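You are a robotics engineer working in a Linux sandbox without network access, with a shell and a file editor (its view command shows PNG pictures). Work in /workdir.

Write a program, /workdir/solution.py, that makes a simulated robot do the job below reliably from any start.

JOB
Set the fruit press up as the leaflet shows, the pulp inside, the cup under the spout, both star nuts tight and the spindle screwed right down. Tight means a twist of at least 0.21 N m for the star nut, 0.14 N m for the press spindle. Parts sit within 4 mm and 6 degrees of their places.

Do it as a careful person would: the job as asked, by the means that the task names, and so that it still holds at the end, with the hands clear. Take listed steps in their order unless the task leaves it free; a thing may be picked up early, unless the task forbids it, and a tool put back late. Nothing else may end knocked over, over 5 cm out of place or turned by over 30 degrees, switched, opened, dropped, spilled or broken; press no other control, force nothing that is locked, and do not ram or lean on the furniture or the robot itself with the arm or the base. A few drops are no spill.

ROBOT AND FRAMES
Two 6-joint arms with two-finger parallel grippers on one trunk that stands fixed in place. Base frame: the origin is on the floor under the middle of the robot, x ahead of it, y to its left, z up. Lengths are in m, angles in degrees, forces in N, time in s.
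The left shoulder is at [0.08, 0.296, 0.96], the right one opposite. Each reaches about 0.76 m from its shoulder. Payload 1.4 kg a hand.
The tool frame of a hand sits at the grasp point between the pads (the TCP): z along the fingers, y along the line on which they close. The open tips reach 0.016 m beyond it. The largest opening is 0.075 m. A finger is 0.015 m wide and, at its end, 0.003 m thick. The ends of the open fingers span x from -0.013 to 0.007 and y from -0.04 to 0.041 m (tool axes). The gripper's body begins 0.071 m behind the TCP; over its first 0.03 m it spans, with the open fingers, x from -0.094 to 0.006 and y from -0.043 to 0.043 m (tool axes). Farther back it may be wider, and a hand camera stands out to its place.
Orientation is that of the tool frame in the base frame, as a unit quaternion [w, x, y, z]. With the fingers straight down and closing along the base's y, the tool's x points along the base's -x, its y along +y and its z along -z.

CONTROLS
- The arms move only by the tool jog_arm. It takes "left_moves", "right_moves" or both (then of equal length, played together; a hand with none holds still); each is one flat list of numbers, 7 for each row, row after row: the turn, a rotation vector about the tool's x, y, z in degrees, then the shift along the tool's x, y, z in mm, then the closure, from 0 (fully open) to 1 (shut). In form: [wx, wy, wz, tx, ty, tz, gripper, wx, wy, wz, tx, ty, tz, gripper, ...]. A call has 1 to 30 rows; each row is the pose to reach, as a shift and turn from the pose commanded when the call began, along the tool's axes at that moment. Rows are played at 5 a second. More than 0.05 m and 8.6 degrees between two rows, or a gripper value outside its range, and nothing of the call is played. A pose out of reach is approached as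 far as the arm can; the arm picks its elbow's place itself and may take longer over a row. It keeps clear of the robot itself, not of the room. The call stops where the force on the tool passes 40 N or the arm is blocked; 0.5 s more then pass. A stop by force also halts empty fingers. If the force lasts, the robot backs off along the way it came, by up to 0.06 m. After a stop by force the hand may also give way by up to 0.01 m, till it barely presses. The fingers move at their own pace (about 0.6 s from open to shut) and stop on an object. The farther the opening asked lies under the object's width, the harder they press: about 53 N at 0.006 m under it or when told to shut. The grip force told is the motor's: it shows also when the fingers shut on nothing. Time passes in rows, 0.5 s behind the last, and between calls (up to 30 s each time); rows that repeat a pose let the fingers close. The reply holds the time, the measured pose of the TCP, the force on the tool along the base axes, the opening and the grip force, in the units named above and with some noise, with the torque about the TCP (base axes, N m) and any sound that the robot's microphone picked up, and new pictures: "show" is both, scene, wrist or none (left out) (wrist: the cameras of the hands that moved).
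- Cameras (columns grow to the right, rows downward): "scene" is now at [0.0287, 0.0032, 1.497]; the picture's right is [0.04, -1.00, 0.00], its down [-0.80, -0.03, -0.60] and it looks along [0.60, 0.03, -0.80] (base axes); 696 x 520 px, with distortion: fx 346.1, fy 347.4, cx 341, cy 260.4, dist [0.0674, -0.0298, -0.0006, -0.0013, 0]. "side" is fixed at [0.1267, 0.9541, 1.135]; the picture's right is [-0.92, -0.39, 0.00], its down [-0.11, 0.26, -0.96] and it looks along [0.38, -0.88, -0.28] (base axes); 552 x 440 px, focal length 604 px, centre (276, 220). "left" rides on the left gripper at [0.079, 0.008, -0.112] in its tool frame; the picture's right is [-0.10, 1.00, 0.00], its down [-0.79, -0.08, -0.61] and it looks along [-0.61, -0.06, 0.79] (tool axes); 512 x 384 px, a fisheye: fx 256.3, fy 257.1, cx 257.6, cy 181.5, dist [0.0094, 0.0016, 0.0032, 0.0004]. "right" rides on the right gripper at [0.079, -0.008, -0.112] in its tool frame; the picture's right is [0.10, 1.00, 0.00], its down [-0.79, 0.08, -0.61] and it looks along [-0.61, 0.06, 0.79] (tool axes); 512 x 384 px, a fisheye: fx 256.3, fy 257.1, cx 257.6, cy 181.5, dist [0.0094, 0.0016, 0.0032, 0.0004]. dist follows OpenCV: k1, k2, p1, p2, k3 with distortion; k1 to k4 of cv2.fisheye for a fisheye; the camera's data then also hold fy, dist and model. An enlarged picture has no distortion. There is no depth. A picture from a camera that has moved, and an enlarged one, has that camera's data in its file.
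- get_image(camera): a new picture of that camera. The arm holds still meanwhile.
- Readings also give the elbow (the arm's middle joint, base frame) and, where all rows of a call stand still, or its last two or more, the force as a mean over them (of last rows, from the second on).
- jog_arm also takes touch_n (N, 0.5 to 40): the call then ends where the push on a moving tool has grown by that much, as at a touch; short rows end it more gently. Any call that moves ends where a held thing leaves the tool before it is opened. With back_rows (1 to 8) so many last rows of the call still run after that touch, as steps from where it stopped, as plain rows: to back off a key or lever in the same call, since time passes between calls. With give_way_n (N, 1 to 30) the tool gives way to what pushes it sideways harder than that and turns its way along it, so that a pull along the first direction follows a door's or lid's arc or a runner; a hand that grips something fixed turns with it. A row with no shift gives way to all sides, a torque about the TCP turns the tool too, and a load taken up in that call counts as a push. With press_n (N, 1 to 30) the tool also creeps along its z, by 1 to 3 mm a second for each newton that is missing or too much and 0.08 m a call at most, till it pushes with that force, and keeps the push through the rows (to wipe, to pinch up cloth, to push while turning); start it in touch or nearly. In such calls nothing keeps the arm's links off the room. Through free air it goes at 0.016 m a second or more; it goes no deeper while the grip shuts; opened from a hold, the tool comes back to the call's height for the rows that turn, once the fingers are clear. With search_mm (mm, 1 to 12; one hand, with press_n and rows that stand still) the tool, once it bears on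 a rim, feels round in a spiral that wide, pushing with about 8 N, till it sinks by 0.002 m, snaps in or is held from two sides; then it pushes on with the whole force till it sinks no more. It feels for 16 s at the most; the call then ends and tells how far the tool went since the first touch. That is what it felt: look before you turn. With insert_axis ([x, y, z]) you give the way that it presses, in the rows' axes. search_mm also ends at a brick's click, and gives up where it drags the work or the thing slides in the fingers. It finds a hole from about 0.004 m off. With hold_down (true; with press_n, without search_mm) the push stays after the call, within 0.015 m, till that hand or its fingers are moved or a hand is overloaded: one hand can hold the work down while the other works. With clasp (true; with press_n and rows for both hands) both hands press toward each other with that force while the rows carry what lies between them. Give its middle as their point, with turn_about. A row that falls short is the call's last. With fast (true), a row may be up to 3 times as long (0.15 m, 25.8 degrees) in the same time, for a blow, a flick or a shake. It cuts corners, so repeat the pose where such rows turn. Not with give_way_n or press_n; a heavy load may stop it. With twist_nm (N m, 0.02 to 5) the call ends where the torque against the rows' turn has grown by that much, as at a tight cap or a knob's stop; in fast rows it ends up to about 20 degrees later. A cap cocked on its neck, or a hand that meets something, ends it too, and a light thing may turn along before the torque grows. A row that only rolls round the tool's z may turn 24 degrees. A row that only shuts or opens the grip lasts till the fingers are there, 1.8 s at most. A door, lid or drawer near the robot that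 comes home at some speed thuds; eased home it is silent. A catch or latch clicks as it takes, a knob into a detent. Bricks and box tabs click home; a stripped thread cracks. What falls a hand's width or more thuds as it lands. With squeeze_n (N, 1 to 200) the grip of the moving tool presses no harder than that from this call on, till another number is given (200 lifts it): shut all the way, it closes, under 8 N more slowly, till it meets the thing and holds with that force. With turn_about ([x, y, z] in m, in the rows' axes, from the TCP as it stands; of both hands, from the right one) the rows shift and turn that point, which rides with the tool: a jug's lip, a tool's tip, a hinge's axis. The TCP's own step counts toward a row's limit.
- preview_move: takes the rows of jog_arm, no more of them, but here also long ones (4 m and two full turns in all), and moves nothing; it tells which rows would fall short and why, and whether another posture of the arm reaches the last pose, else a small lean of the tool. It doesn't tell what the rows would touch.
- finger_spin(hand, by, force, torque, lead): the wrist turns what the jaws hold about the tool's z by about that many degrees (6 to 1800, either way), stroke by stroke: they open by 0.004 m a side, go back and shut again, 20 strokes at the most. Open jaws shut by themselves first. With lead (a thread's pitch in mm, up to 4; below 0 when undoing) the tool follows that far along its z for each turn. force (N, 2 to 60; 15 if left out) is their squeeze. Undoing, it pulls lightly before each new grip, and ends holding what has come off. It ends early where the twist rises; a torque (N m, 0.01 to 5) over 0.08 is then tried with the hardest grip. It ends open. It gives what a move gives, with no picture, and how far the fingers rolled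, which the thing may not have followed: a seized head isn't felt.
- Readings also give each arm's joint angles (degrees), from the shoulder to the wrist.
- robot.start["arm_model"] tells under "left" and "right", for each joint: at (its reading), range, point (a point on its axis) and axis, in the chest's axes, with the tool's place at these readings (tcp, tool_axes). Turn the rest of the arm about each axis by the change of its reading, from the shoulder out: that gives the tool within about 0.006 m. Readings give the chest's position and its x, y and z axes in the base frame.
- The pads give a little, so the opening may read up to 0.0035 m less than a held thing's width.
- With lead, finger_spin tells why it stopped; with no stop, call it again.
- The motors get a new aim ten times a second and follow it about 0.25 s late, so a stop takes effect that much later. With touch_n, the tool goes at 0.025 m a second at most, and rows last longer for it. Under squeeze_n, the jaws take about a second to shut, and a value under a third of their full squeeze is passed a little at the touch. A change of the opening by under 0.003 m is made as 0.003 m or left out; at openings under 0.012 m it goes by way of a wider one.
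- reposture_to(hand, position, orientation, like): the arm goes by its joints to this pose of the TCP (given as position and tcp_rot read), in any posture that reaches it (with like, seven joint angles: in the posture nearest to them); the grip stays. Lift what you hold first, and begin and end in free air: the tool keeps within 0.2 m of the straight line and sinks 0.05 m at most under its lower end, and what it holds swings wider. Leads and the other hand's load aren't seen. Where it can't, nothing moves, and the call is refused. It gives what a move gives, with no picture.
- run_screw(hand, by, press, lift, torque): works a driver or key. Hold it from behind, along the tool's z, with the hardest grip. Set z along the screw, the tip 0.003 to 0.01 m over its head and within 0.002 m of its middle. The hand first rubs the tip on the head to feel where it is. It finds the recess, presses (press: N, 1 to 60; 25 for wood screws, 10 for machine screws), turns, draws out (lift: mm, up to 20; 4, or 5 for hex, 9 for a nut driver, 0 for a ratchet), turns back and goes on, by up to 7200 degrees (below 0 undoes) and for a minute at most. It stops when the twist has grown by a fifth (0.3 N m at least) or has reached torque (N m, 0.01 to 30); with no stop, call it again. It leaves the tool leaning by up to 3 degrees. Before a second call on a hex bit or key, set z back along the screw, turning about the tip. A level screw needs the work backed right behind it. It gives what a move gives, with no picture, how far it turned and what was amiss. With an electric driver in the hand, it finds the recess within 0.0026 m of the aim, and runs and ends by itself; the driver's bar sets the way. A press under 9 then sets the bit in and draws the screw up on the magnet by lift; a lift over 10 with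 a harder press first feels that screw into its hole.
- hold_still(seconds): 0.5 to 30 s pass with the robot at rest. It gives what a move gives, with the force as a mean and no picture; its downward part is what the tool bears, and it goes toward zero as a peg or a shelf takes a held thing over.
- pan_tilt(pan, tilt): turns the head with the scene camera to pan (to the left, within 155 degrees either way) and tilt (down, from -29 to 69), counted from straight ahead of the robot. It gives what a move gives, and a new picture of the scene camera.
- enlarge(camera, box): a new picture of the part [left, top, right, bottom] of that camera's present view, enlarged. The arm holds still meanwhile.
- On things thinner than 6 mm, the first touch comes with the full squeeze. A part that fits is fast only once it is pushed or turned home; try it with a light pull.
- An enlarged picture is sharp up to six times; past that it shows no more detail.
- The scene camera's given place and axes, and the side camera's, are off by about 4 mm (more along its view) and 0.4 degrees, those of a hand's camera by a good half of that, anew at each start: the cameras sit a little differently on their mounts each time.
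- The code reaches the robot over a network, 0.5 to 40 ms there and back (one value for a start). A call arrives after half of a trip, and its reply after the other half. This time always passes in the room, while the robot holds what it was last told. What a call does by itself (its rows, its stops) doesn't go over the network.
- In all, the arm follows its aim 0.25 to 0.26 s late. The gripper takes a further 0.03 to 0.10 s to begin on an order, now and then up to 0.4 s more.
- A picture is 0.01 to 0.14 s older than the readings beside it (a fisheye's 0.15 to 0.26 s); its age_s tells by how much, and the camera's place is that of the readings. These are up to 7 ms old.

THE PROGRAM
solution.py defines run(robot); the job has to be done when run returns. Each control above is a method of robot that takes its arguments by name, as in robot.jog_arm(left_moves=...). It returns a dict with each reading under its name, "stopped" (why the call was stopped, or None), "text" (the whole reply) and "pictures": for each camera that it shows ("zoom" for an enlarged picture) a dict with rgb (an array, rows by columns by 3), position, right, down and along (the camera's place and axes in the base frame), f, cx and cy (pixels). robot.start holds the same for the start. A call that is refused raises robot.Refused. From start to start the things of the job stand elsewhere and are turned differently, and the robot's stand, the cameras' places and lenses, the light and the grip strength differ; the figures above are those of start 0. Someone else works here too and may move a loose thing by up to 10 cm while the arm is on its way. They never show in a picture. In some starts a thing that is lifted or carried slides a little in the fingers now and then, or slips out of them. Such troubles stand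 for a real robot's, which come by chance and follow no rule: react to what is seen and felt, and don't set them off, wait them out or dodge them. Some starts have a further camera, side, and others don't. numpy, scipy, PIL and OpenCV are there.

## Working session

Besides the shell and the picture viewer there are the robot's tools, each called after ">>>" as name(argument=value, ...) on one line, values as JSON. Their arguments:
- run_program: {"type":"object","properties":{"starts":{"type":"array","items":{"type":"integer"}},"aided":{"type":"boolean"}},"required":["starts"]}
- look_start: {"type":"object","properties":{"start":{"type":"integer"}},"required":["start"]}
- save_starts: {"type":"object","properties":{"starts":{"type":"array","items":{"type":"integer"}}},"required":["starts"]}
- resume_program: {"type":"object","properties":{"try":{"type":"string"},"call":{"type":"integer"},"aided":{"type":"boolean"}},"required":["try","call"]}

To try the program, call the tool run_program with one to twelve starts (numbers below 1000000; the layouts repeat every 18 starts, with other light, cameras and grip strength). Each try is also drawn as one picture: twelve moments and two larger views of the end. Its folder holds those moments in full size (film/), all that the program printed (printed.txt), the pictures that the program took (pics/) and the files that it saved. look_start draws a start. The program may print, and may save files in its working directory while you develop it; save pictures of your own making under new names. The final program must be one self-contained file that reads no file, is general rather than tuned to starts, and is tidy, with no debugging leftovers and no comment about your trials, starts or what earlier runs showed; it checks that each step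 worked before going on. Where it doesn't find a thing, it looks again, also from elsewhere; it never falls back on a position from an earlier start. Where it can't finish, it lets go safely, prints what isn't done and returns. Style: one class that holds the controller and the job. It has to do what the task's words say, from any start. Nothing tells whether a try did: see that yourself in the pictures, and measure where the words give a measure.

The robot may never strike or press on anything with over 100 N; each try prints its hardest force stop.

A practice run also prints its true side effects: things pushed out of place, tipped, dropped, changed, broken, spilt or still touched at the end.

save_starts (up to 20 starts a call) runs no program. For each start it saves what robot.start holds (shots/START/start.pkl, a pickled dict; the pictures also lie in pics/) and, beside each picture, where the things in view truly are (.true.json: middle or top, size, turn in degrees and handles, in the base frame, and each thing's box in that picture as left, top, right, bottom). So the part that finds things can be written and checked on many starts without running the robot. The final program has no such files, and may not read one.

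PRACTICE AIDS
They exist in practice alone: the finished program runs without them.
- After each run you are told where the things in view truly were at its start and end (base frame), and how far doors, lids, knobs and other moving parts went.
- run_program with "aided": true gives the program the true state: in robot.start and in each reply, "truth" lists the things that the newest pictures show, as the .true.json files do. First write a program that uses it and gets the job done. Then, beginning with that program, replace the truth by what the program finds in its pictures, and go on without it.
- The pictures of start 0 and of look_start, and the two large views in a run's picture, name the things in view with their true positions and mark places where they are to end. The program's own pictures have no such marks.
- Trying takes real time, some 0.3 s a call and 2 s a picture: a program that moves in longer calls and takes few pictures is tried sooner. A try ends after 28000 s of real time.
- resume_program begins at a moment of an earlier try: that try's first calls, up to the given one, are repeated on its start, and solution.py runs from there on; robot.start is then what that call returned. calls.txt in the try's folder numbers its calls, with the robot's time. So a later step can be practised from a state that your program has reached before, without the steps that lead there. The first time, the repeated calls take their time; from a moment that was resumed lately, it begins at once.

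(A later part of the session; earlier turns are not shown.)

```bash
cd /workdir && cat src/g_see.py src/h_plan.py
```

```text
    # ------------------------------------------------------------ seeing

    def picture(self, camera, P=None):
        """A new picture of the camera, enlarged on the points P if there are any."""
        lens = self.lens[camera]
        if camera in HANDS and not self.fresh:
            self.note(self.robot.hold_still(seconds=0.5))
        self.fresh = False
        if P is None:
            return self.locate_camera(camera, dict(self.robot.get_image(camera=camera)["pictures"][camera]))
        now = dict(lens, q=self.q.get(camera), lash_side=self.lash_side.get(camera))
        U, size = pixels(dict(lens, frame=self.camera_at(now, self.cal)), P), np.array(lens["rgb"].shape[1::-1])
        low, high = U.min(0).clip(0, size), U.max(0).clip(0, size)
        box = np.clip(max(high - low) + 16, 100, 300) * np.array([1, 0.75])
        corner = np.clip((low + high - box) / 2, 0, size - box)
        reply = self.robot.enlarge(camera=camera, box=[int(v) for v in (*corner, *(corner + box))])
        return self.locate_camera(camera, dict(reply["pictures"]["zoom"]))

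    def bounds(self, name, T=None, margin=0.0):
        """Points that span a thing, with a margin."""
        P = self.shape_of(name)["edges"][:, :3]
        return apply(self.place[name] if T is None else T, P + margin * unit(P - P.mean(0)))

    def blockers(self, pic, *names):
        """What may hide the things named in a picture."""
        out = [(self.shape_of(n)["solids"], T, -0.5 * MM) for n, T in self.place.items() if n not in names and n != "leaflet"]
        if pic["camera"] == "scene":
            out.append(([PLATFORM], np.eye(4), -4 * MM))
        else:
            h = pic["camera"]
            out.append((hand_solids(self.gap(h)), self.tool(h), -1.5 * MM))
            if self.carried(h) and self.held["name"] not in names:
                out.append((self.shape_of(self.held["name"])["solids"], self.tool(h) @ self.held["grip"], -2 * MM))
        return out

    def viewpoints(self, h, point, reach=(0.26, 0.36), skip=()):
        """Clear postures from which the hand's camera has the point in view, at a distance within reach."""
        n, yaw = 400, heading(point - self.shoulder[h])
        frames = []
        for turn, tilt, roll, angle, d in self.random.uniform((-110, -10, -20, 14, reach[0]), (110, 45, 20, 24, reach[1]), (n, 5)):
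            sight = self.camera_place[h] + d * spun(1, -angle)[:3, 2]
            frames.append(hand_frame(point, yaw + turn, tilt) @ spun(0, roll) @ frame(-sight))
        Q, frames = self.joints_at(h, frames), np.array(frames)
        good = np.flatnonzero(self.room_in_joints(h, Q) > 8)
        good = good[self.clearance(h, Q[good], FULL_OPENING, carried=self.carried(h)) >= 0.029] if len(good) else good
        blockers = [(self.shape_of(name)["solids"], T, -5 * MM) for name, T in self.place.items() if name not in skip]
        return Q[[i for i in good if not skip or unblocked(point[None], apply(frames[i], self.camera_place[h]), blockers)[0]]]

    def calibrate(self, h):
        """Looks at the base from postures that differ as much as they can."""
        if h in self.calibrated:
            return
        self.park(HANDS[h == "left"])
        middle = apply(self.place["base"], [0.02, 0, 0.05])
        Q = self.viewpoints(h, middle)
        weights = np.array([3, 1.5, 1, 1.5, 1.5, 0.6])
        visited, seen = [], 0
        for _ in range(10):
            if seen == 6 or not len(Q):
                break
            apart = [np.linalg.norm((Q - q) * weights, axis=1) for q in visited]
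            visited.append(Q[np.argmax(np.min(apart, 0)) if visited else np.argmin(np.abs(Q - Q.mean(0)).sum(1))])
            self.go(h, visited[-1], 5)
            before = {name: inv(self.place["base"]) @ T for name, T in self.place.items()}
            seen += self.sight_base(self.picture(h, middle + around(0.125, 0)), 0.6)
            self.place = {name: self.place["base"] @ T for name, T in before.items()}
        if seen < 3:
            raise RuntimeError(f"the {h} hand's camera does not find the base")
        self.calibrated.add(h)

    def rests(self, name):
        """The ways in which a thing may lie on the table."""
        return RESTS.get(kind_of(name), [np.eye(4)])[:None if name in self.traces else 1]

    def whole(self, name):
        """The thing with which this one is measured."""
        return "rack" if name in self.racked else name

    def parts_of(self, name):
        """A thing with those others that are measured as one with it."""
        return (name, *{"rack": self.racked, "base": [n for n in ("hoop", "beam") if n in self.seated]}.get(name, ()))

    def model_of(self, name):
        if name == "rack":
            return rack_shape(self.racked.values())
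        return joined(self.shape_of(name), [(self.shape_of(n), self.seated[n]) for n in self.parts_of(name)[1:]])

    def overlaps(self, name, T):
        """Tells whether the thing at T would lie within another one."""
        for other, B in self.place.items():
            if other not in self.parts_of(name):
                for a, b, between in ((name, other, inv(B) @ T), (other, name, inv(T) @ B)):
                    P = np.vstack([np.zeros((0, 3))] + [P for _, P in self.shape_of(a)["inside"]])
                    if np.any(distance(self.shape_of(b)["solids"], apply(between, P)) < -3 * MM):
                        return True
        return False

    def search(self, pics, names, lenience=0.0, where=slice(None)):
        """Searches the free table in the pictures for the things named and notes their places; the best fits come first."""
        ground, found = self.ground[where] * [1, 1, 0] + self.table * UP, []
        for pic, name in itertools.product(pics, {kind_of(n): n for n in names}.values()):
            others = [(self.shape_of(n)["solids"], T, 0.0) for n, T in self.place.items()] + [([PLATFORM], np.eye(4), 0.0)]
            found += [(score, kind_of(name), T) for score, T in
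                      find_thing(pic, self.model_of(name), self.rests(name), ground, others, self.blockers(pic))]
        for score, kind, T in sorted(found, key=lambda f: -f[0]):
            name = next((n for n in names if kind_of(n) == kind and n not in self.place), None)
            if name and score >= BELIEF.get(kind, 1.15) - lenience and not self.overlaps(name, T):
                self.put(name, T)
        return all(name in self.place for name in names)

    def measure(self, pic, name, prior, covariance):
        """Fits a thing that is about at prior to the picture; gives its frame and the share of its edges that were met.

        Its size in the picture tells its distance no better than the model is true.
        """
        model, blockers = self.model_of(name), self.blockers(pic, *self.parts_of(name))
        ray = np.r_[prior[:3, 3] - pic["frame"][:3, 3], 0, 0, 0] * 0.6 * model["rough"] / model["radius"]
        wide = covariance + np.outer(ray, ray) + doubt(0, (0, 0, 8 * (len(model["phases"]) > 1)), prior)
        fits = [(*best_fit(pic, model, prior @ spun(2, a), wide, blockers, self.random)[:2], a) for a in model["phases"]]
        T, share, phase = max(fits, key=lambda f: f[1])
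        return nudged(prior, covariance @ np.linalg.solve(wide, gap_to(prior, T @ spun(2, -phase)))), share

    def sight(self, pic, name, T, least=0.5):
        """Looks for a thing at T, then farther around, and notes where it is. Tells whether it was seen."""
        for covariance, more in ((doubt((1.5, 1.5, 2.5), (1.5, 1.5, 1)), 0.0), (doubt((3, 3, 7), (4, 4, 3)), 0.15)):
            seen, share = self.measure(pic, name, T, covariance)
            if share > least + more:
                self.put(name, seen)
                return True
        return False

    def put(self, name, T):
        """Notes a thing's place, with what it holds."""
        if name == "base":
            self.put_base(T)
        self.place[name] = T
        if name == "rack":
            self.place.update({stave: T @ RACK_POCKETS[k] for stave, k in self.racked.items()})

    def forget(self, name):
        for part in self.parts_of(name):
            self.place.pop(part, None)
        self.racked.pop(name, None)
        self.seated.pop(name, None)

    def trace(self, name, T):
        """Notes a place at which to look first if the thing goes missing."""
        self.traces[name] = [T, *self.traces.get(name, [])[:1]]

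    def overview(self, pan, tilt):
        reply = self.note(self.robot.pan_tilt(pan=pan, tilt=tilt))
        self.lens["scene"] = dict(reply["pictures"]["scene"], given=camera_frame(reply["pictures"]["scene"]))
        return self.locate_camera("scene", self.lens["scene"])

    def tiles(self):
        """Enlarged pictures from the head of the table around the base."""
        middle = self.place["base"][:3, 3]
        return [self.picture("scene", middle + points([-0.22, 0.24], [y - 0.24, y + 0.24], [0])) for y in (0.3, 0, -0.34)]

    def find_base(self):
        """Measures the press from the head, searching for it if it is not where it was. Gives the head's picture."""
        for view in HEAD_VIEWS:
            pic, place = self.overview(*view), dict(self.place)
            self.loosen_base(1.0, 0.5)
            seen = "base" in place and self.sight_base(self.picture("scene", self.bounds("base")), 0.5)
            if not seen:
                self.ground = table_top(pic, self.table) if "base" not in place else self.ground
                self.place = {name: T for name, T in place.items() if name not in ("base", *self.seated)}
                self.loosen_base(8.0, 4.0)
                seen = self.search([pic], ["base"]) and self.sight_base(self.picture("scene", self.bounds("base")), 0.5)
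            if seen:
                pic["frame"] = self.camera_at(pic, self.cal)
                return pic
            self.place = place
        raise RuntimeError("the press base is not to be seen")

    def survey(self):
        """Parks the arms and finds the things from the head."""
        for h in HANDS:
            self.play(h, self.joint_path(h, [self.joints(h), np.r_[self.joints(h)[0], PARK[h][1:]], PARK[h]]))
        pic = self.find_base()
        self.racked = {f"stave{k}": k for k in range(len(RACK_POCKETS))}
        pics = self.tiles()
        self.search([pic], ["rack", "beam"])
        self.search(pics, [n for n in LOOSE if n not in self.place and kind_of(n) not in ("nut", "spindle")])
        self.shapes["leaflet"] = leaflet_shape(pic, self.place["base"], self.blockers(pic))
        self.place["leaflet"] = flat(0, 0, self.table)
        self.search(pics, ["spindle"])
        self.search(pics, ["nut0", "nut1"])

    def inspect(self, name, point, within):
        """Looks with a hand's camera for a thing near a point: at its traces there, and on the table."""
        for h in sorted(HANDS, key=lambda h: norm(point - self.shoulder[h])):
            Q = self.viewpoints(h, point + 0.02 * UP, (0.2, 0.3), [name])
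            if len(Q):
                self.go(h, Q[np.argmax(np.minimum(self.room_in_joints(h, Q), 15) + self.random.random(len(Q)))], 5)
                pic = self.picture(h, point + np.vstack([around(within + 0.03, 0), around(within + 0.03, 0.04)]))
                return (any(self.sight(pic, name, T) for T in self.traces.get(name, []) if norm(T[:3, 3] - point) < within)
                        or self.search([pic], [name], 0.15, np.linalg.norm((self.ground - point)[:, :2], axis=1) < within))
        return False

    def find(self, name):
        """Looks for a thing from the head, then with the hands: where it seems to be, where it was, and where the head cannot see."""
        self.park(*HANDS)
        pic, traces = self.find_base(), self.traces.get(name, [])
        if any(self.sight(self.picture("scene", self.bounds(name, T, 0.02)), name, T, 0.6) for T in traces):
            return
        seems = self.search([*self.tiles(), pic], [name], 0.25)
        spots = [(np.r_[self.bounds(name).mean(0)[:2], self.table], 0.06)] if seems else []
        spots += [(T[:3, 3], 0.11) for T in traces] * 2
        hidden_spots = [self.last_drop[:2]] if self.last_drop is not None else []
        hidden_spots += [(0.22, y) for y in (0, 0.15, -0.15, 0.3, -0.3)] + [self.place["base"][:2, 3] + p for p in ((0.15, 0), (0, 0.15), (0, -0.15))]
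        for point, within in spots + [(np.r_[p, self.table], 0.11) for p in hidden_spots]:
            self.forget(name)
            if self.inspect(name, point, within):
                return
        raise RuntimeError(f"the {name} is not to be found")

    # ------------------------------------------------------------ choosing grips

    def fallen(self, name):
        return kind_of(name) in FALLEN_GRIPS and name in self.place and lean(self.place[name]) > 45

    def turnings(self, name):
        """The turns that make no difference to a thing."""
        ends = [np.eye(4), END_OVER_END] if kind_of(name) == "stave" and self.fallen(name) else [np.eye(4)]
        return np.array([end @ spun(2, a) for end in ends for a in np.arange(0, 360, self.shape_of(name)["period"] or 15)])

    def efforts(self, h, tools, openings, skip=(), grace=0.0):
        """How awkward each way is, from near limits and near things; infinite where it cannot be gone.

        tools holds the tool's frames as [way, stop], and openings the jaws' opening on each way; grace eases the margins.
        """
        Q = self.joints_at(h, tools)
        room = self.room_in_joints(h, Q).min(1) - 2 + grace
        clear = np.where(room > 0, NO_GAP, 0)
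        for stop, opening in itertools.product(range(Q.shape[1]), set(openings)):
            ways = np.flatnonzero((clear > 0) & (openings == opening))
            if len(ways):
                clear[ways] = np.minimum(clear[ways], self.clearance(h, Q[ways, stop], opening, skip, fine=True) + 2 * grace * MM)
        return np.where(clear > 0, 3 / (room.clip(0) + 0.5) + 3 / (clear.clip(0) / MM + 0.5), np.inf)

    def holds(self, h, name, options, stops, skip=(), grace=0.0):
        """For each grip the least effort of holding the thing at all the frames stops, and the turn that gives it."""
        turnings, poses = self.turnings(name), np.array([g["pose"] for g in options])
        tools = np.array(stops)[None, None] @ turnings[None, :, None] @ poses[:, None, None]
        openings = np.repeat([g["opening"] for g in options], len(turnings))
        effort = self.efforts(h, tools.reshape(-1, len(stops), 4, 4), openings, skip, grace).reshape(len(options), -1)
        return effort.min(1), turnings[effort.argmin(1)]

    def ways_to_take(self, h, name):
        """The grips with which the hand can take the thing from where it is."""
        T, options = self.place[name], (FALLEN_GRIPS if self.fallen(name) else GRIPS)[kind_of(name)]
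        effort, turn = self.holds(h, name, options, [T, raised(T, HOVER / 2), raised(T, HOVER)])
        return [{"name": name, "hand": h, "grip": g, "take": t, "effort": e + g["cost"]}
                for g, e, t in zip(options, effort, turn) if e < np.inf]

    def ways_to_put(self, h, name, target, options, grace=0.0):
        """For each grip the easiest way to put the thing in its place, or None."""
        best = [None] * len(options)
        for approach, drop in itertools.product(target["approaches"], target["drops"]) if options else ():
            corners = np.array([*approach, *{(x, 0, drop): x for x in (target["slide"], 0)}], float)
            stops = [self.beside(target, p) for p in (*corners[::-1], *(corners[1:] + corners[:-1]) / 2)]
            effort, turn = self.holds(h, name, options, stops, [name], grace)
            for i, e in enumerate(effort + 0.06 * drop):
                if e < (best[i]["effort"] if best[i] else np.inf):
                    best[i] = {"effort": e, "put": turn[i], "approach": approach, "drop": drop}
        return best

    def way_to_put_held(self, target):
        grip = {"pose": inv(self.held["grip"]), "opening": self.held["opening"]}
        return self.ways_to_put(self.held["hand"], self.held["name"], target, [grip], 1.5)[0]

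    def target_frame(self, target):
        return target["pose"] if target.get("loose") else self.place["base"] @ target["pose"]

    def beside(self, target, offset):
        """The target's frame shifted by so many millimetres: along its own axes on the press, along the room's on the table."""
        return shift(*offset) @ target["pose"] if target.get("loose") else self.target_frame(target) @ shift(*offset)

    def takes(self, *names):
        """For each hand the easiest way to take one of these like things with each grip."""
        ways = {h: sorted((way for name in names for way in self.ways_to_take(h, name)), key=lambda way: -way["effort"]) for h in HANDS}
        return {h: list({id(way["grip"]): way for way in ways[h]}.values()) for h in HANDS}

    def easiest(self, name, takes, target):
        """The easiest of the takes whose grip also puts the thing in its place, with the way to do so; or None."""
        plans = [{**take, **put, "effort": take["effort"] + put["effort"]} for h, ways in takes.items()
                 for take, put in zip(ways, self.ways_to_put(h, name, target, [way["grip"] for way in ways])) if put]
        return min(plans, key=lambda plan: plan["effort"], default=None)

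    def free_slots(self):
        return [slot for slot in SLOTS if not any(np.allclose(slot["pose"], T) for T in self.seated.values())]

    def spots(self, name):
        """Places where a thing can be set down for a while: free slots for a stave, and the free table away from its edges."""
        yield from self.free_slots() if kind_of(name) == "stave" else ()
        rim, body = cv2.convexHull(self.ground[:, :2].astype(np.float32)), self.bounds(name, self.rests(name)[0])
        room = 0.04 + np.linalg.norm((body - body.mean(0))[:, :2], axis=1).max()
        for x, y, yaw in self.random.uniform((0.26, -0.48, 0), (0.56, 0.48, 360), (1500, 3)):
            T = flat(x, y, self.table, yaw) @ frame(-body.mean(0) * [1, 1, 0])
            if cv2.pointPolygonTest(rim, (x, y), True) > room and all(
                    distance(self.shape_of(n)["solids"], apply(inv(B) @ T, body)).min() > 0.025 for n, B in self.place.items() if n != name):
                yield dict(seat(T @ self.rests(name)[0], 0, 2.5, from_above(HOVER)), loose=True)

    def choose(self, name, target):
        """The plan for a thing's next move and where that ends: at the target, or at a spot where it is gripped anew."""
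        here, takes = self.place[name], self.takes(name)
        plan = self.easiest(name, takes, target)
        best = (plan["effort"] if plan else np.inf, plan, target)
        for count, spot in enumerate(itertools.islice(self.spots(name), 100)):
            if best[0] < EASY + count / 5:
                break
            first = spot is not target and self.easiest(name, takes, spot)
            if first:
                self.place[name] = self.target_frame(spot)
                then = self.easiest(name, self.takes(name), target)
                self.place[name] = here
                best = min(best, ((first["effort"] + then["effort"]) * 0.7 + 2 if then else np.inf, first, spot), key=lambda b: b[0])
        if best[0] == np.inf:
            raise RuntimeError(f"no grip takes the {name} to its place")
        return best[1:]

    def slot_order(self):
        """The free slots in an order that leaves room for the fingers: worked out backward, the easiest one last."""
        slots, order, takes = self.free_slots(), [], self.takes(*self.racked)
        for h in HANDS:
            efforts = {id(way["grip"]): way["effort"] for way in takes[h]}
            takes[h] = [{"grip": g, "effort": min(3.0, efforts.get(id(g), 3.0))} for g in GRIPS["stave"]]
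        self.place.update({f"stave{100 + k}": self.target_frame(slot) for k, slot in enumerate(slots)})

        def effort(k):
            return (self.easiest(f"stave{100 + k}", takes, slots[k]) or {"effort": np.inf})["effort"]

        while len(order) < len(slots):
            order.append(min(set(range(len(slots))) - set(order), key=effort))
            del self.place[f"stave{100 + order[-1]}"]
        return [slots[k] for k in order[::-1]]
```

```bash
cd /workdir && cat src/i_handle.py src/j_screw.py src/k_job.py; cat dev.py
```

```text
    # ------------------------------------------------------------ taking and putting

    def close(self, h, squeeze):
        """Shuts the jaws until they stand still; gives their gap."""
        self.opening[h] = 0.0
        for _ in range(6):
            before = self.gap(h)
            self.send(h, [self.aim[h]] * 2, squeeze_n=squeeze)
            if self.last[h + "_grasp_force"] > 0.6 * min(squeeze, 30) or abs(self.gap(h) - before) < 0.2:
                break
        return self.gap(h)

    def grasp(self, h, grip, squeeze):
        """Shuts the jaws. Tells whether they hold something as wide as the grip expects; if not, they open again."""
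        if max(-5, -0.7 * grip["width"]) < self.close(h, squeeze) - grip["width"] < 4.5:
            return True
        self.set_opening(h, grip["opening"])
        return False

    def lose(self, name, why):
        """Gives up a thing's place, so that it will be looked for."""
        self.trace(name, self.place[name])
        self.forget(name)
        raise RuntimeError(f"the {name} {why}")

    def look_at(self, h, name):
        """Measures a thing with the hand's camera. Tells whether it is where it was thought to be."""
        whole = self.whole(name)
        pic = self.picture(h, np.vstack([self.bounds(name, margin=0.025), self.bounds(whole)]))
        if name in self.seated:
            self.sight_base(pic)
        T, share = self.measure(pic, whole, self.place[whole], doubt((5, 5, 2), (0.4, 0.4, 2)) / (1 + 8 * (name in self.seated)))
        if share > 0.45:
            self.put(whole, T)
        return share > 0.45

    def take(self, name, plan, stop):
        """Takes a thing up as planned, in order to bring it to stop."""
        h, grip = plan["hand"], plan["grip"]

        def goal():
            return self.place[name] @ plan["take"] @ grip["pose"]

        self.opening[h] = grip["opening"]
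        self.go(h, self.joints_at(h, raised(goal(), HOVER)))
        if not self.look_at(h, name):
            self.lose(self.whole(name), "is not where it was")
        self.glide(h, raised(goal(), HOVER - 12), rest=0)
        self.glide(h, goal(), 9)
        self.settle(h, goal() @ shift(*PAD), spread((1.5, 1.5, 1.2), 2), shift(*PAD))
        off = inv(self.tool(h) @ shift(*PAD)) @ goal() @ shift(*PAD)
        if not self.grasp(h, grip, SQUEEZE.get(kind_of(name), 40)):
            self.lose(name, "is not between the fingers")
        held_at = shift(*PAD) @ frame(off[:3, 3] * [1, 0, 1], rot(rotvec(off) * [0, 1, 0])) @ inv(grip["pose"] @ shift(*PAD))
        self.held = {"name": name, "hand": h, "weight": WEIGHT.get(kind_of(name), 0.3), "gap": self.gap(h), "opening": grip["opening"],
                     "wobble": grip["wobble"], "grip": held_at, "first grip": held_at, "stops": [stop, stop]}
        self.trace(name, self.place[name])
        self.forget(name)
        self.glide(h, raised(self.tool(h), HOVER), 10, rest=0, free=False)

    def held_frame(self):
        return self.tool(self.held["hand"]) @ self.held["grip"]

    def picture_with_press(self, h, name, T):
        return self.picture(h, np.vstack([self.bounds(name, T, 0.008), apply(self.place["base"], around(0.062, RING_TOP * MM))]))

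    def look_in_hand(self, target, scale=1.0):
        """Measures the held thing, and the press if that is where it goes, in one picture.

        A thing that does not fit where it was last seen, within a doubt of this scale, may have slid in the fingers.
        """
        h, name, wobble = self.held["hand"], self.held["name"], self.held["wobble"]
        if target.get("loose"):
            pic = self.picture(h, self.bounds(name, self.held_frame(), 0.008))
        else:
            pic = self.picture_with_press(h, name, self.held_frame())
            if not self.sight_base(pic) and not self.sight_base(self.picture(h, self.bounds("base"))):
                raise RuntimeError("the press is not where it was")
            pic["frame"] = self.camera_at(pic, self.cal)
        tool, least = self.tool(h), 0.4
        for grip, mm, deg in ((self.held["grip"], scale * np.array([1.5, 1.0, 1.5]), scale * np.array([wobble, 2.5, 0.8])),
                              (self.held["first grip"], (5, 1, 5), (2 * wobble, 8, 1))):
            T, share = self.measure(pic, name, tool @ grip, doubt(mm, deg, tool, apply(tool, grip[:3, 3]) - apply(tool, PAD * MM)))
            if share > least:
                self.held["grip"], least = inv(tool) @ T, share + 0.05
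            if share > 0.7:
                break

    def seen_inside(self, home, entry):
        """Tells whether a picture shows the held thing within its guide, which ends at the frame home."""
        pic = self.picture_with_press(self.held["hand"], self.held["name"], self.held_frame())
        base, met = self.measure(pic, "base", self.place["base"], doubt(2, 0.5))
        T, share = self.measure(pic, self.held["name"], self.held_frame(), doubt((1, 1, 2), 1.5))
        off = gap_to(home, self.place["base"] @ inv(base) @ T)[:3] / MM
        return min(met, share) > 0.4 and off[2] < entry - 3 and norm(off[:2]) < 2.5

    def lower(self, target):
        """Brings the held thing into its place."""
        h, name, plan = self.held["hand"], self.held["name"], self.way_to_put_held(target)
        if not plan:
            raise RuntimeError(f"the {name} cannot be put down as it is held")
        out, entry, inside = target["slide"], target["entry"], max(plan["drop"], target["entry"] - 6)

        def part_at(*offset):
            return self.beside(target, offset) @ plan["put"]

        def tool_at(*offset):
            return part_at(*offset) @ inv(self.held["grip"])

        def sinks_to(z, slack):
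            self.glide(h, tool_at(out, 0, z), 4, free=False, press=0.5)
            short = (self.held_frame()[2, 3] - part_at(out, 0, z)[2, 3]) / MM
            return short < 5 if target.get("loose") else short < slack or self.seen_inside(part_at(out, 0, 0), entry)

        tolerance = spread((target["play"], target["play"], 1.2), (1.2, 1.2, 1.5 if self.shape_of(name)["period"] else 20))
        self.go(h, self.joints_at(h, tool_at(*plan["approach"][0])))
        self.look_in_hand(target)
        for offset in plan["approach"][1:]:
            self.glide(h, tool_at(*offset), 7, rest=0)
        self.trace(name, self.target_frame(target))
        for attempt in range(5):
            self.glide(h, tool_at(out, 0, entry + 3), 7)
            self.look_in_hand(target, 0.4 + 0.3 * min(attempt, 2))
            self.settle(h, part_at(out, 0, entry + 3), tolerance, self.held["grip"])
            entered = sinks_to(inside, 1.8)
            if not entered and attempt:
                circle = [tool_at(*p) for p in around(1.0 + 0.6 * attempt, inside - 2, (out, 0), 10)]
                self.play(h, self.joints_at(h, circle), free=False, press=1.0)
                entered = sinks_to(inside, 1.8)
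            if entered and (inside == plan["drop"] or sinks_to(plan["drop"], 2.5)):
                if out:
                    self.glide(h, tool_at(-1.5, 0, 0), 3, free=False, press=0.5)
                return
            self.loosen_base()
        raise RuntimeError(f"the {name} does not go in")

    def release(self, T):
        """Lets the held thing go, which then is expected at T, and draws the hand back."""
        h, name, opening = self.held["hand"], self.held["name"], self.held["opening"]
        self.place[name], self.held = T, None
        self.set_opening(h, opening)
        self.withdraw(h)

    def withdraw(self, h, height=30):
        """Takes the hand straight up, or back along its fingers where that leaves more room."""
        T = self.tool(h)
        ways = [raised(T, height), raised(T, height / 2) @ shift(z=-height / 2), T @ shift(z=-height), raised(T, height / 3), T]
        for goal in ways:
            path = self.line_to(h, goal, 9)
            clear = self.clearance(h, [self.joints(h), *path], self.opening[h] or self.gap(h), carried=self.carried(h))
            if self.room_in_joints(h, path).min() > 0 and clear[1:].min() > min(clear[0], 0) - 1.5 * MM:
                self.play(h, path, 3)
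                return

    def is_at(self, name, target):
        return norm(gap_to(self.place[name], self.target_frame(target))[:3]) < 3.5 * MM and lean(self.place[name]) < 5

    def sits(self, h, name, target):
        """Looks whether a thing just let go is in its place."""
        pic = self.picture_with_press(h, name, self.place[name])
        self.loosen_base()
        self.sight_base(pic)
        return self.sight(pic, name, self.target_frame(target), 0.45) and self.is_at(name, target)

    def note_seated(self, name, target):
        self.seated[name] = target["pose"]
        self.put_base(self.place["base"])

    def put_down(self):
        """Brings the held thing to the stop that it was taken for; when that has failed twice, to a free spot."""
        h, name = self.held["hand"], self.held["name"]
        spots = (spot for spot in itertools.islice(self.spots(name), 100) if spot.get("loose") and self.way_to_put_held(spot))
        stop = self.held["stops"].pop() if self.held["stops"] else next(spots, None)
        if stop is None:
            raise RuntimeError(f"there is no room to put the {name} down")
        self.lower(stop)
        self.release(self.target_frame(stop))
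        if not stop.get("loose"):
            if not self.sits(h, name, stop):
                self.forget(name)
                raise RuntimeError(f"the {name} is not seen in its place")
            self.note_seated(name, stop)

    # ------------------------------------------------------------ screwing

    def sweep(self, name):
        """The hand and grip that can turn a seated thing farthest, and the turns at which their stroke begins and ends."""
        yaws, best = np.arange(360, 0, -7.5), (-np.inf,)
        turnings = np.array([spun(2, a) for a in yaws])
        top = self.place[name]
        stops = np.array([top, raised(top, THREADS[kind_of(name)][0] - self.seated[name][2, 3] / MM), raised(top, 22)])
        for h, grip in itertools.product(HANDS, GRIPS[kind_of(name)][4:15]):
            tools, openings = stops[None] @ turnings[:, None] @ grip["pose"], np.full(len(yaws), grip["opening"])
            free = np.tile(self.efforts(h, tools[:, :2], openings, [name]) < 1.3, 2)
            entries = np.tile(self.efforts(h, tools[:, 2:], openings, [name]), 2)
            for first in np.flatnonzero(free[:len(yaws)]):
                n = min(np.argmin(free[first:]), 25)
                entry = np.argmin(entries[first:first + n])
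                if n > 4 and entries[first + entry] < 2:
                    best = max(best, (n - 12 * grip["cost"], h, grip, yaws[first] - 7.5 * np.array([0, entry, n - 1])), key=lambda b: b[0])
        if len(best) == 1:
            raise RuntimeError(f"the {name} cannot be reached for turning")
        return best[1:]

    def twist(self, h, name):
        """The torque about a thing's axis with which the motors turn it clockwise, their friction included."""
        lever = self.tool(h)[:3, 3] - self.place[name][:3, 3]
        return self.last[h + "_ft_torque"][2] + np.cross(lever, self.last[h + "_force"])[2]

    def sink(self, name, z):
        """Notes the height of a screwed part."""
        self.seated[name] = frame((*self.seated[name][:2, 3], max(z, THREADS[kind_of(name)][0]) * MM))
        self.put_base(self.place["base"])

    def sight_screw(self, h, name):
        """Measures the press anew and gives the height of the screwed part, if it is seen."""
        self.loosen_base()
        pic = self.picture(h, self.bounds(name, margin=0.05))
        if not self.sight_base(pic):
            raise RuntimeError("the press is not where it was")
        T, share = self.measure(pic, name, self.place[name], doubt((0.3, 0.3, 2), 0.5))
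        return (T[2, 3] - self.table) / MM if share > 0.4 else None

    def screw(self, name):
        """Runs a nut or the spindle down, stroke by stroke with a light grip, and then tightens it."""
        end, pitch, torque = THREADS[kind_of(name)]
        h, grip, (first, entry, last) = self.sweep(name)
        lead = pitch * (first - last) / 360

        def height():
            return self.seated[name][2, 3] / MM

        def tool_at(yaw):
            return self.place[name] @ spun(2, yaw) @ grip["pose"]

        def swing(to, lead=0.0, rest=3, **options):
            start = entry + wrap(heading((inv(self.place[name]) @ self.tool(h))[:3, 1]) - 90 - entry)
            steps = np.linspace(0, 1, int(abs(to - start) / (12.1 if options.get("fast") else 7.6)) + 2)[1:]
            tools = [raised(tool_at(start + (to - start) * t), -lead * t) for t in steps]
            return self.play(h, self.joints_at(h, tools), rest, **options)

        def grasp(squeeze):
            if not self.grasp(h, grip, squeeze):
                self.lose(name, "is not between the fingers")

        def tighten():
            swing(first, fast=True)
            swing(first - 12)
            friction, yaw, twists = max(0.12, self.twist(h, name)), first - 12, [0.0]
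            grasp(60)
            while yaw > max(last, first - (50 if max(twists) > 0.12 else 26)) and np.mean(twists[-2:]) < torque:
                yaw -= float(np.clip((torque - twists[-1]) / 0.12, 1, 3))
                self.play(h, [self.joints_at(h, tool_at(yaw))], 2, free=False)
                twists.append(self.twist(h, name) - friction)
            swing(yaw + 4, rest=1, free=False)
            self.set_opening(h, grip["opening"])
            return np.mean(twists[-2:]) >= torque or np.mean(twists[-4:]) >= 0.8 * torque

        self.opening[h] = grip["opening"]
        self.go(h, self.joints_at(h, raised(tool_at(entry), 22)))
        self.sight_screw(h, name)
        self.glide(h, tool_at(entry), 6, rest=0)
        for stroke in range(math.ceil(2 * (height() - end + 3) / lead)):
            swing(first, fast=True)
            if stroke % 4 == 3:
                self.sink(name, (height() + (self.sight_screw(h, name) or height())) / 2)
            self.settle(h, tool_at(first) @ shift(*PAD), spread((3, 3, 1.8), 3), shift(*PAD), 2)
            grasp(18)
            manner = {"twist_nm": 0.1} if height() - lead < end + 1.5 else {"fast": True}
            free = swing(last, lead, 1, free=False, press=1.0, **manner)
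            self.set_opening(h, grip["opening"])
            self.sink(name, height() - lead * free)
            if not free and tighten():
                break
        else:
            raise RuntimeError(f"the {name} does not get tight")
        swing(entry, fast=True)
        self.glide(h, raised(tool_at(entry), 22), 7)
        if (self.sight_screw(h, name) or end) > end + 3:
            raise RuntimeError(f"the {name} is stuck before it is right down")
        self.sink(name, end)

    # ------------------------------------------------------------ the job

    def draw_back(self):
        """Takes the hands out of whatever they are in, and parks them."""
        for h in HANDS:
            if not self.parked(h):
                if not self.carried(h) and self.opening[h] == 0:
                    self.set_opening(h, min(self.gap(h) + 14, FULL_OPENING))
                self.withdraw(h, 40)
                self.park(h)

    def persist(self, attempt, *args):
        """Repeats an attempt until it tells that it is done; after a mishap the hands draw back and the press is measured anew."""
        troubled = False
        for _ in range(TRIES):
            try:
                if troubled:
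                    self.draw_back()
                    self.find_base()
                troubled = False
                if attempt(*args):
                    return
            except RuntimeError as trouble:
                print(f"Trying again: {trouble}.")
                troubled = True
        raise RuntimeError("too many attempts have failed")

    def sits_on(self, name, target):
        return name in self.seated and np.allclose(self.seated[name][:2, 3], target["pose"][:2, 3])

    def advance(self, name, target):
        """Takes a thing one move nearer to the target, and screws it down if it has a thread. Tells whether that is done."""
        if not self.held and not self.sits_on(name, target):
            if self.whole(name) not in self.place:
                self.find(self.whole(name))
            if self.is_at(name, target):
                self.note_seated(name, target)
            else:
                self.take(name, *self.choose(name, target))
        if self.held:
            self.put_down()
        if self.sits_on(name, target) and kind_of(name) in THREADS:
            self.screw(name)
        return self.sits_on(name, target)

    def prepare(self):
        if not self.racked:
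            self.survey()
        for h in HANDS:
            self.calibrate(h)
        if "rack" not in self.place:
            self.find("rack")
        return True

    def fit_staves(self):
        for slot in self.slot_order():
            plan = self.easiest("stave", self.takes(*self.racked), slot)
            self.persist(self.advance, plan["name"] if plan else next(iter(self.racked)), slot)

    def fit_spindle(self):
        """The spindle's heading needs a closer look than the head's before a grip is chosen."""
        self.forget("spindle")
        self.persist(self.advance, "spindle", SEATS["spindle"])

    def steps(self):
        def fitting(name, target=None):
            return functools.partial(self.persist, self.advance, name, target or SEATS[name])

        return [("finding the parts", functools.partial(self.persist, self.prepare)), ("the strainer", fitting("strainer")),
                ("the pulp", fitting("parcel")), ("the staves", self.fit_staves), ("the hoop", fitting("hoop")),
                ("the pressing plate", fitting("plate")), ("the cross beam", fitting("beam")),
                ("the first star nut", fitting("nut0", STUDS[0])), ("the second star nut", fitting("nut1", STUDS[1])),
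                ("the spindle", self.fit_spindle), ("the cup", fitting("cup"))]

    def let_go(self):
        """Sets down what is held and takes the hands away."""
        self.draw_back()
        if self.held:
            self.held["stops"] = []
            self.put_down()
            self.draw_back()

    def run(self):
        steps = self.steps()
        try:
            while steps:
                steps[0][1]()
                steps.pop(0)
        except Exception as trouble:
            print(f"Stopped: {trouble}. Not done: {', '.join(name for name, _ in steps)}.")
        else:
            print("The press is set up.")
        try:
            self.let_go()
        except Exception as trouble:
            print(f"The hands are not clear: {trouble}.")


def run(robot):
    FruitPress(robot).run()
import os
os.environ['OPENBLAS_NUM_THREADS']='1'
import sys,pickle,time,faulthandler,traceback; sys.path.insert(0,'/workdir')
import press
from press import *
cv2.setNumThreads(1)
np.set_printoptions(suppress=True,linewidth=200,precision=2)
D=np.degrees; RAD=np.radians; U1=spread(1,1)
def watchdog(sec): faulthandler.dump_traceback_later(sec,exit=True,file=open('watchdog.txt','w'))
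def slim(p): return {k:v for k,v in p.items() if not isinstance(k,tuple) and k!='colours'}
class Counting:
    def __init__(s,robot,n=0): s._r=robot; s.start=robot.start; s.Refused=robot.Refused; s.n=n
    def __getattr__(s,k):
        f=getattr(s._r,k)
        def g(**kw):
            s.n+=1; return f(**kw)
        return g
def f1(v): return ' '.join('%.1f'%x for x in np.ravel(v))
_bf=press.best_fit; SH=[0]
def _best(*a):
    r=_bf(*a); SH[0]=r[1]; return r
press.best_fit=_best
class Dev(FruitPress):
    """logs everything"""
    LOG=None; pics=[]
    def log(s,*a): print('[%d %.0fs]'%(s.robot.n,s.last['t']),*a,file=Dev.LOG)
    def picture(s,c,P=None):
        p=super().picture(c,P); p['n']=s.robot.n; return p
    def keep(s,pic,tag,model,T,prior,bl):
        E=seen_edges(pic,model,T,bl); pic.setdefault('marks',[]).append(pixels(pic,apply(T,E[:,:3])))
        im=pic['rgb'][:,:,::-1].copy()
        for U,c in zip(pic['marks'],[(255,255,0),(0,255,0),(255,0,255)]*5):
            for u in U-.5: cv2.circle(im,(int(u[0]*8),int(u[1]*8)),6,c,-1,cv2.LINE_AA,3)
        os.makedirs('fit',exist_ok=True); cv2.imwrite('fit/%04d.jpg'%pic.get('n',0),im)
        pickle.dump((slim(pic),tag,model,prior,T,bl),open('fit/%04d_%s.pkl'%(pic.get('n',0),tag),'wb'))
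    def sight_base(s,pic,*a,**k):
        e,_=s.apparent_base(pic,s.cal); f0=pic['frame']; b0=s.place['base']; ok=super().sight_base(pic,*a,**k)
        s.log('  base',pic['camera'],ok,'share %.2f'%SH[0],'moved',f1(gap_to(e,f0@inv(pic['frame'])@s.place['base'])/U1),'| base',f1(gap_to(b0,s.place['base'])[[0,1,2,5]]/U1[[0,1,2,5]]))
        s.keep(pic,'base',s.model_of('base'),s.place['base'],e,s.blockers(pic,*s.parts_of('base'))); return ok
    def measure(s,pic,name,prior,cov,*a,**k):
        T,sh=super().measure(pic,name,prior,cov,*a,**k); s.log('  measure',name,'%.2f'%sh,f1(gap_to(prior,T)/U1))
        s.keep(pic,name,s.model_of(name),T,(prior,cov),s.blockers(pic,*s.parts_of(name))); return T,sh
    def glide(s,h,T,*a,**k):
        pt=s.held['grip'] if s.held else np.eye(4); d=gap_to(s.tool(h),T); ok=super().glide(h,T,*a,**k)
        if k.get('rest',3): s.log('  glide',f1(d[:3]*1e3),'err',f1(gap_to(T@pt,s.tool(h)@pt)/U1),'F',f1(s.last[h+'_force']),s.last['stopped'] or '')
        return ok
    def settle(s,h,goal,tol,point=np.eye(4),*a,**k):
        n=s.robot.n; e=gap_to(goal,s.tool(h)@point)/U1; ok=super().settle(h,goal,tol,point,*a,**k); s.robot.n>n and s.log('  settle',ok,s.robot.n-n,f1(e),'->',f1(gap_to(goal,s.tool(h)@point)/U1)); return ok
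    def close(s,h,sq):
        n=s.robot.n; g=super().close(h,sq); s.log('  close',s.robot.n-n,'gap %.1f'%g,s.last[h+'_grasp_force']); return g
    def note(s,r):
        if r.get('stopped') or 'ound' in r.get('text','').replace('round',''): s.log('  !!',r.get('stopped'),[l for l in r.get('text','').split('\n') if 'ound' in l][:2])
        return super().note(r)
    def save(s,tag):
        d={k:v for k,v in s.__dict__.items() if k!='robot'}; d['lens']={c:slim(p) for c,p in s.lens.items()}
        os.makedirs('ck',exist_ok=True); pickle.dump((d,s.robot.n),open(f'ck/{tag}.pkl','wb')); s.log('CHECKPOINT',tag,'cpu %.0f'%time.process_time())
def boot(robot,cls,ck=None,sec=3000):
    watchdog(sec); Dev.LOG=open('log.txt','w',buffering=1)
    if not ck: return cls(Counting(robot))
    d,n=pickle.load(open('/workdir/runs/'+ck,'rb')); j=cls.__new__(cls); j.__dict__.update(d); j.robot=Counting(robot,n); j.shapes.update(SHAPES); j.__dict__.update({k:v for k,v in dict(traces={},last_drop=None,adrift=set()).items() if k not in d}); return j
def tilt_of(g): return round(math.degrees(math.atan2(np.hypot(*g['pose'][:2,2]),-g['pose'][2,2])))
def say(p): return f"{p['hand']} tilt {tilt_of(p['grip'])} w {p['grip']['width']} drop {p['drop']} via {p['approach'][0]} effort {p['effort']:.1f}"
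def _twist(s,h,name):
    M=FruitPress.twist(s,h,name)
    if getattr(s,'_tn',0)!=s.robot.n: s._tn=s.robot.n; s.log('  twist %.2f'%M,'yaw %.1f'%heading((inv(s.place[name])@s.tool(h))[:3,1]),'off',f1(apply(inv(s.place[name])@s.tool(h),PAD*MM)*1e3),'gap %.1f'%s.gap(h))
    return M
Dev.twist=_twist
def _ss(s,h,name):
    z=FruitPress.sight_screw(s,h,name); s.log('  screw seen',z,'counted %.1f'%(s.seated[name][2,3]/MM)); return z
Dev.sight_screw=_ss
def _sw(s,name):
    r=FruitPress.sweep(s,name); s.log('sweep',name,r[0],tilt_of(r[1]),r[2]); return r
Dev.sweep=_sw
def _wrap(fn,fmt):
    def w(s,*a,**k):
        r=getattr(FruitPress,fn)(s,*a,**k); s.log(fmt(s,r,*a,**k)); return r
    setattr(Dev,fn,w)
def slotno(t): return next((f'slot{i}' for i,x in enumerate(SLOTS) if x is t),'spot' if t.get('loose') else 'seat')
_wrap('choose',lambda s,r,name,t:f"CHOOSE {name} -> {slotno(r[1])} {say(r[0])} at {f1(s.place[name][:2,3]*1e3)}")
_wrap('sits',lambda s,r,h,name,t:f"SITS {name} {r}")
_wrap('seen_inside',lambda s,r,*a:f"  seen_inside {r}")
_wrap('sight',lambda s,r,pic,name,*a:f"  sight {pic['camera']} {name} {r}")
_wrap('find',lambda s,r,name:f"FOUND {name} {f1(s.place[name][:3,3]*1e3)} lean {lean(s.place[name]):.0f}")
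_wrap('survey',lambda s,r:"SURVEY "+' '.join(f"{n}({s.place[n][0,3]*1e3:.0f},{s.place[n][1,3]*1e3:.0f})" if n in s.place else n+'(??)' for n in ('base',*LOOSE))+f" yaw {heading(s.place['base'][:3,0]):.0f}")
def _print(*a):
    print(*a); e=sys.exc_info()[1]; print('PRINT',*a,traceback.format_exc()[-900:] if e and not isinstance(e,RuntimeError) else '',file=Dev.LOG)
press.print=_print
def _persist(s,attempt,*a):
    if a and a[0] in s.seated and kind_of(a[0]) in THREADS and a[0] in getattr(s,'finished',()): return
    if not a and s.calibrated==set(HANDS): return
    if a and a[0] in s.seated and kind_of(a[0]) not in THREADS: return
    FruitPress.persist(s,attempt,*a); s.finished=(*getattr(s,'finished',()),*a[:1]); s.save('%02d'%len(s.seated))
    if len(s.seated)>=getattr(s,'stop_at',99): raise KeyboardInterrupt
Dev.persist=_persist
def _fs(s):
    if 'spindle' not in s.seated: s.forget('spindle')
    s.persist(s.advance,'spindle',SEATS['spindle'])
Dev.fit_spindle=_fs
def _fst(s):
    if s.racked: FruitPress.fit_staves(s)
Dev.fit_staves=_fst
_wrap('inspect',lambda s,r,name,p,*a:f"inspect {name} {f1(p[:2]*1e3)} {r} "+(f1(s.place[name][:3,3]*1e3) if r else ''))
_wrap('fix_aim',lambda s,r,h:f'  fix_aim {s.adrift}')
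def go_on(j,last=99):
    j.stop_at=last
    if not hasattr(j,'finished'): j.finished=tuple(j.seated)
    try: j.run(); j.log('END cpu %.0f'%time.process_time())
    except KeyboardInterrupt: j.log('STOP')
    except Exception as e: j.log('FAILED',traceback.format_exc()[-900:])
    try: j.overview(0,56); j.picture('scene',j.bounds('base',margin=.04))
    except Exception: pass
```

```bash
cd /workdir && diff -rq src old/src_024; cat build.sh; cat tmp/sv.py tmp/fake.py tmp/crop.py tmp/g1.py
```

```text
Files src/b_shapes.py and old/src_024/b_shapes.py differ
Files src/c_parts.py and old/src_024/c_parts.py differ
Files src/d_pictures.py and old/src_024/d_pictures.py differ
#!/bin/bash
cd /workdir; cat src/[a-z]_*.py > press.py
from fake import *
from multiprocessing import Pool
cv2.setNumThreads(1)
OLD=pickle.load(open('/workdir/tmp/found.pkl','rb'))
def one(k):
    j=surveyed(k); o=OLD[k][0]
    d=[f"{n}:{'new' if n not in o else 'gone' if n not in j.place else '%.0f'%(norm(j.place[n][:3,3]-o[n][:3,3])*1e3)}" for n in ('base',*LOOSE) if (n in o)!=(n in j.place) or n in o and norm(j.place[n][:3,3]-o[n][:3,3])>0.006]
    print(k,'missing',[n for n in LOOSE if n not in j.place],d,flush=True)
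    cv2.imwrite(f'/tmp/sv{k}.png',show(j,j.lens['scene'])) if 0 else 0
    return (j.place,j.shapes['leaflet'],j.ground,j.table)
if __name__=='__main__':
    R=Pool(2).map(one,range(18)); pickle.dump(R,open('/workdir/tmp/found2.pkl','wb'))
from vis import *
class Fake:
    """replays survey pictures"""
    def __init__(s,k):
        s.start=pickle.load(open(f'/workdir/shots/{k}/start.pkl','rb')); s.k=k; s.base={a:b for a,b in s.start.items() if a!='pictures'}
    def jog_arm(s,**kw): return dict(s.base)
    def pan_tilt(s,**kw): return dict(s.base,pictures={'scene':cam.load(sorted(glob.glob(f'/workdir/survey/{s.k}/*scene.png'))[-1])})
    def enlarge(s,**kw): return dict(s.base,pictures={'zoom':cam.load(sorted(glob.glob(f'/workdir/survey/{s.k}/*zoom.png'))[0])})
class FJ(FruitPress):
    def tiles(s): return [s.locate_camera('scene',cam.load(f)) for f in sorted(glob.glob(f'/workdir/survey/{s.robot.k}/*zoom.png'))[1:]]+[s.lens['scene']]
def surveyed(k):
    j=FJ(Fake(k)); j.survey(); return j
def show(j,p,sc=1.0):
    return draw(p,[(j.shape_of(n),T,(255,0,255) if n=='spindle' else (0,255,0)) for n,T in j.place.items() if n not in('leaflet','base')],sc)
import sys,glob,pickle; sys.path.insert(0,'/workdir')
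from press import *
# crop.py size ncols marks run:n:tag ...
def get(spec):
    r,n,tag=spec.split(':'); return pickle.load(open(glob.glob(f'/workdir/runs/*{r}/fit/{int(n):04d}_{tag}*.pkl')[0],'rb'))
def tile(pic,model,T,bl,S,marks=True,text=''):
    U=pixels(pic,apply(T,edges_from(model,apply(inv(T),pic['frame'][:3,3]))[:,:3])); c=(U.min(0)+U.max(0))/2; w=(U.max(0)-U.min(0)).max()*1.35; k=S/w
    im=cv2.warpAffine(pic['rgb'][:,:,::-1],np.array([[k,0,S/2-k*(c[0]-.5)-.5],[0,k,S/2-k*(c[1]-.5)-.5]]),(S,S),flags=cv2.INTER_CUBIC)
    im=(255*(im/255.)**.7).astype(np.uint8)
    if marks:
        for u in (pixels(pic,apply(T,seen_edges(pic,model,T,bl)[:,:3]))-c)*k+S/2-.5: cv2.circle(im,(int(u[0]*8),int(u[1]*8)),7,(0,255,0),-1,cv2.LINE_AA,3)
    cv2.putText(im,text,(3,14),0,.45,(0,0,255),1); return im
def mont(ims,nc):
    S=ims[0].shape[0]; g=np.zeros((S*-(-len(ims)//nc),S*nc,3),np.uint8)
    for k,i in enumerate(ims): g[k//nc*S:k//nc*S+S,k%nc*S:k%nc*S+S]=i
    cv2.imwrite('/workdir/tmp/m.png',g)
if __name__=='__main__':
    S,nc,marks=map(int,sys.argv[1:4]); ims=[]
    for spec in sys.argv[4:]:
        pic,tag,model,prior,T,bl=get(spec); ims.append(tile(pic,model,T,bl,S,marks,spec))
    mont(ims,nc)
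from ghost import *
from fake import Fake
from multiprocessing import Pool
FOUND=pickle.load(open('/workdir/tmp/found2.pkl','rb'))
def world(k,cls=Ghost):
    j=cls(Fake(k)); pl,j.shapes['leaflet'],j.ground,j.table=FOUND[k]; j.place=dict(pl); j.racked={f"stave{k}":k for k in range(10)}; j.calibrated=set(HANDS)
    j.q=dict(PARK); j.robot=Nothing(); j.last=dict(j.last); j.V=False; j.rows=0; j.trail=[]
    if 'nut1' not in j.place: j.place['nut1']=pickle.load(open('/workdir/tmp/found.pkl','rb'))[k][0]['nut1']
    return j
def brief(t): return f"{t[0][:3] if t[1][:4]!='slot' else ''}{t[1].replace('seat','').replace('slot','s')}:{t[2]['hand'][0]}{tilt_of(t[2]['grip'])}{'e' if t[2]['grip']['width']==24 else ''}/{t[2]['drop']}={t[2]['effort']:.1f}"
def one(k):
    j=world(k); t0=time.process_time(); out=[]; press.print=lambda *a: out.append(' '.join(a))
    j.run()
    return f"{k} cpu {time.process_time()-t0:.0f} rows {j.rows} "+' '.join(brief(t) for t in j.trail if t[2]['effort']>2.5 or t[1]=='spot' or t[0] in('cup','spindle'))+f' n={len(j.trail)} '+' '.join(out)
if __name__=='__main__':
    for o in Pool(2).imap(one,[int(a) for a in sys.argv[1:]] or range(18)): print(o,flush=True)
```

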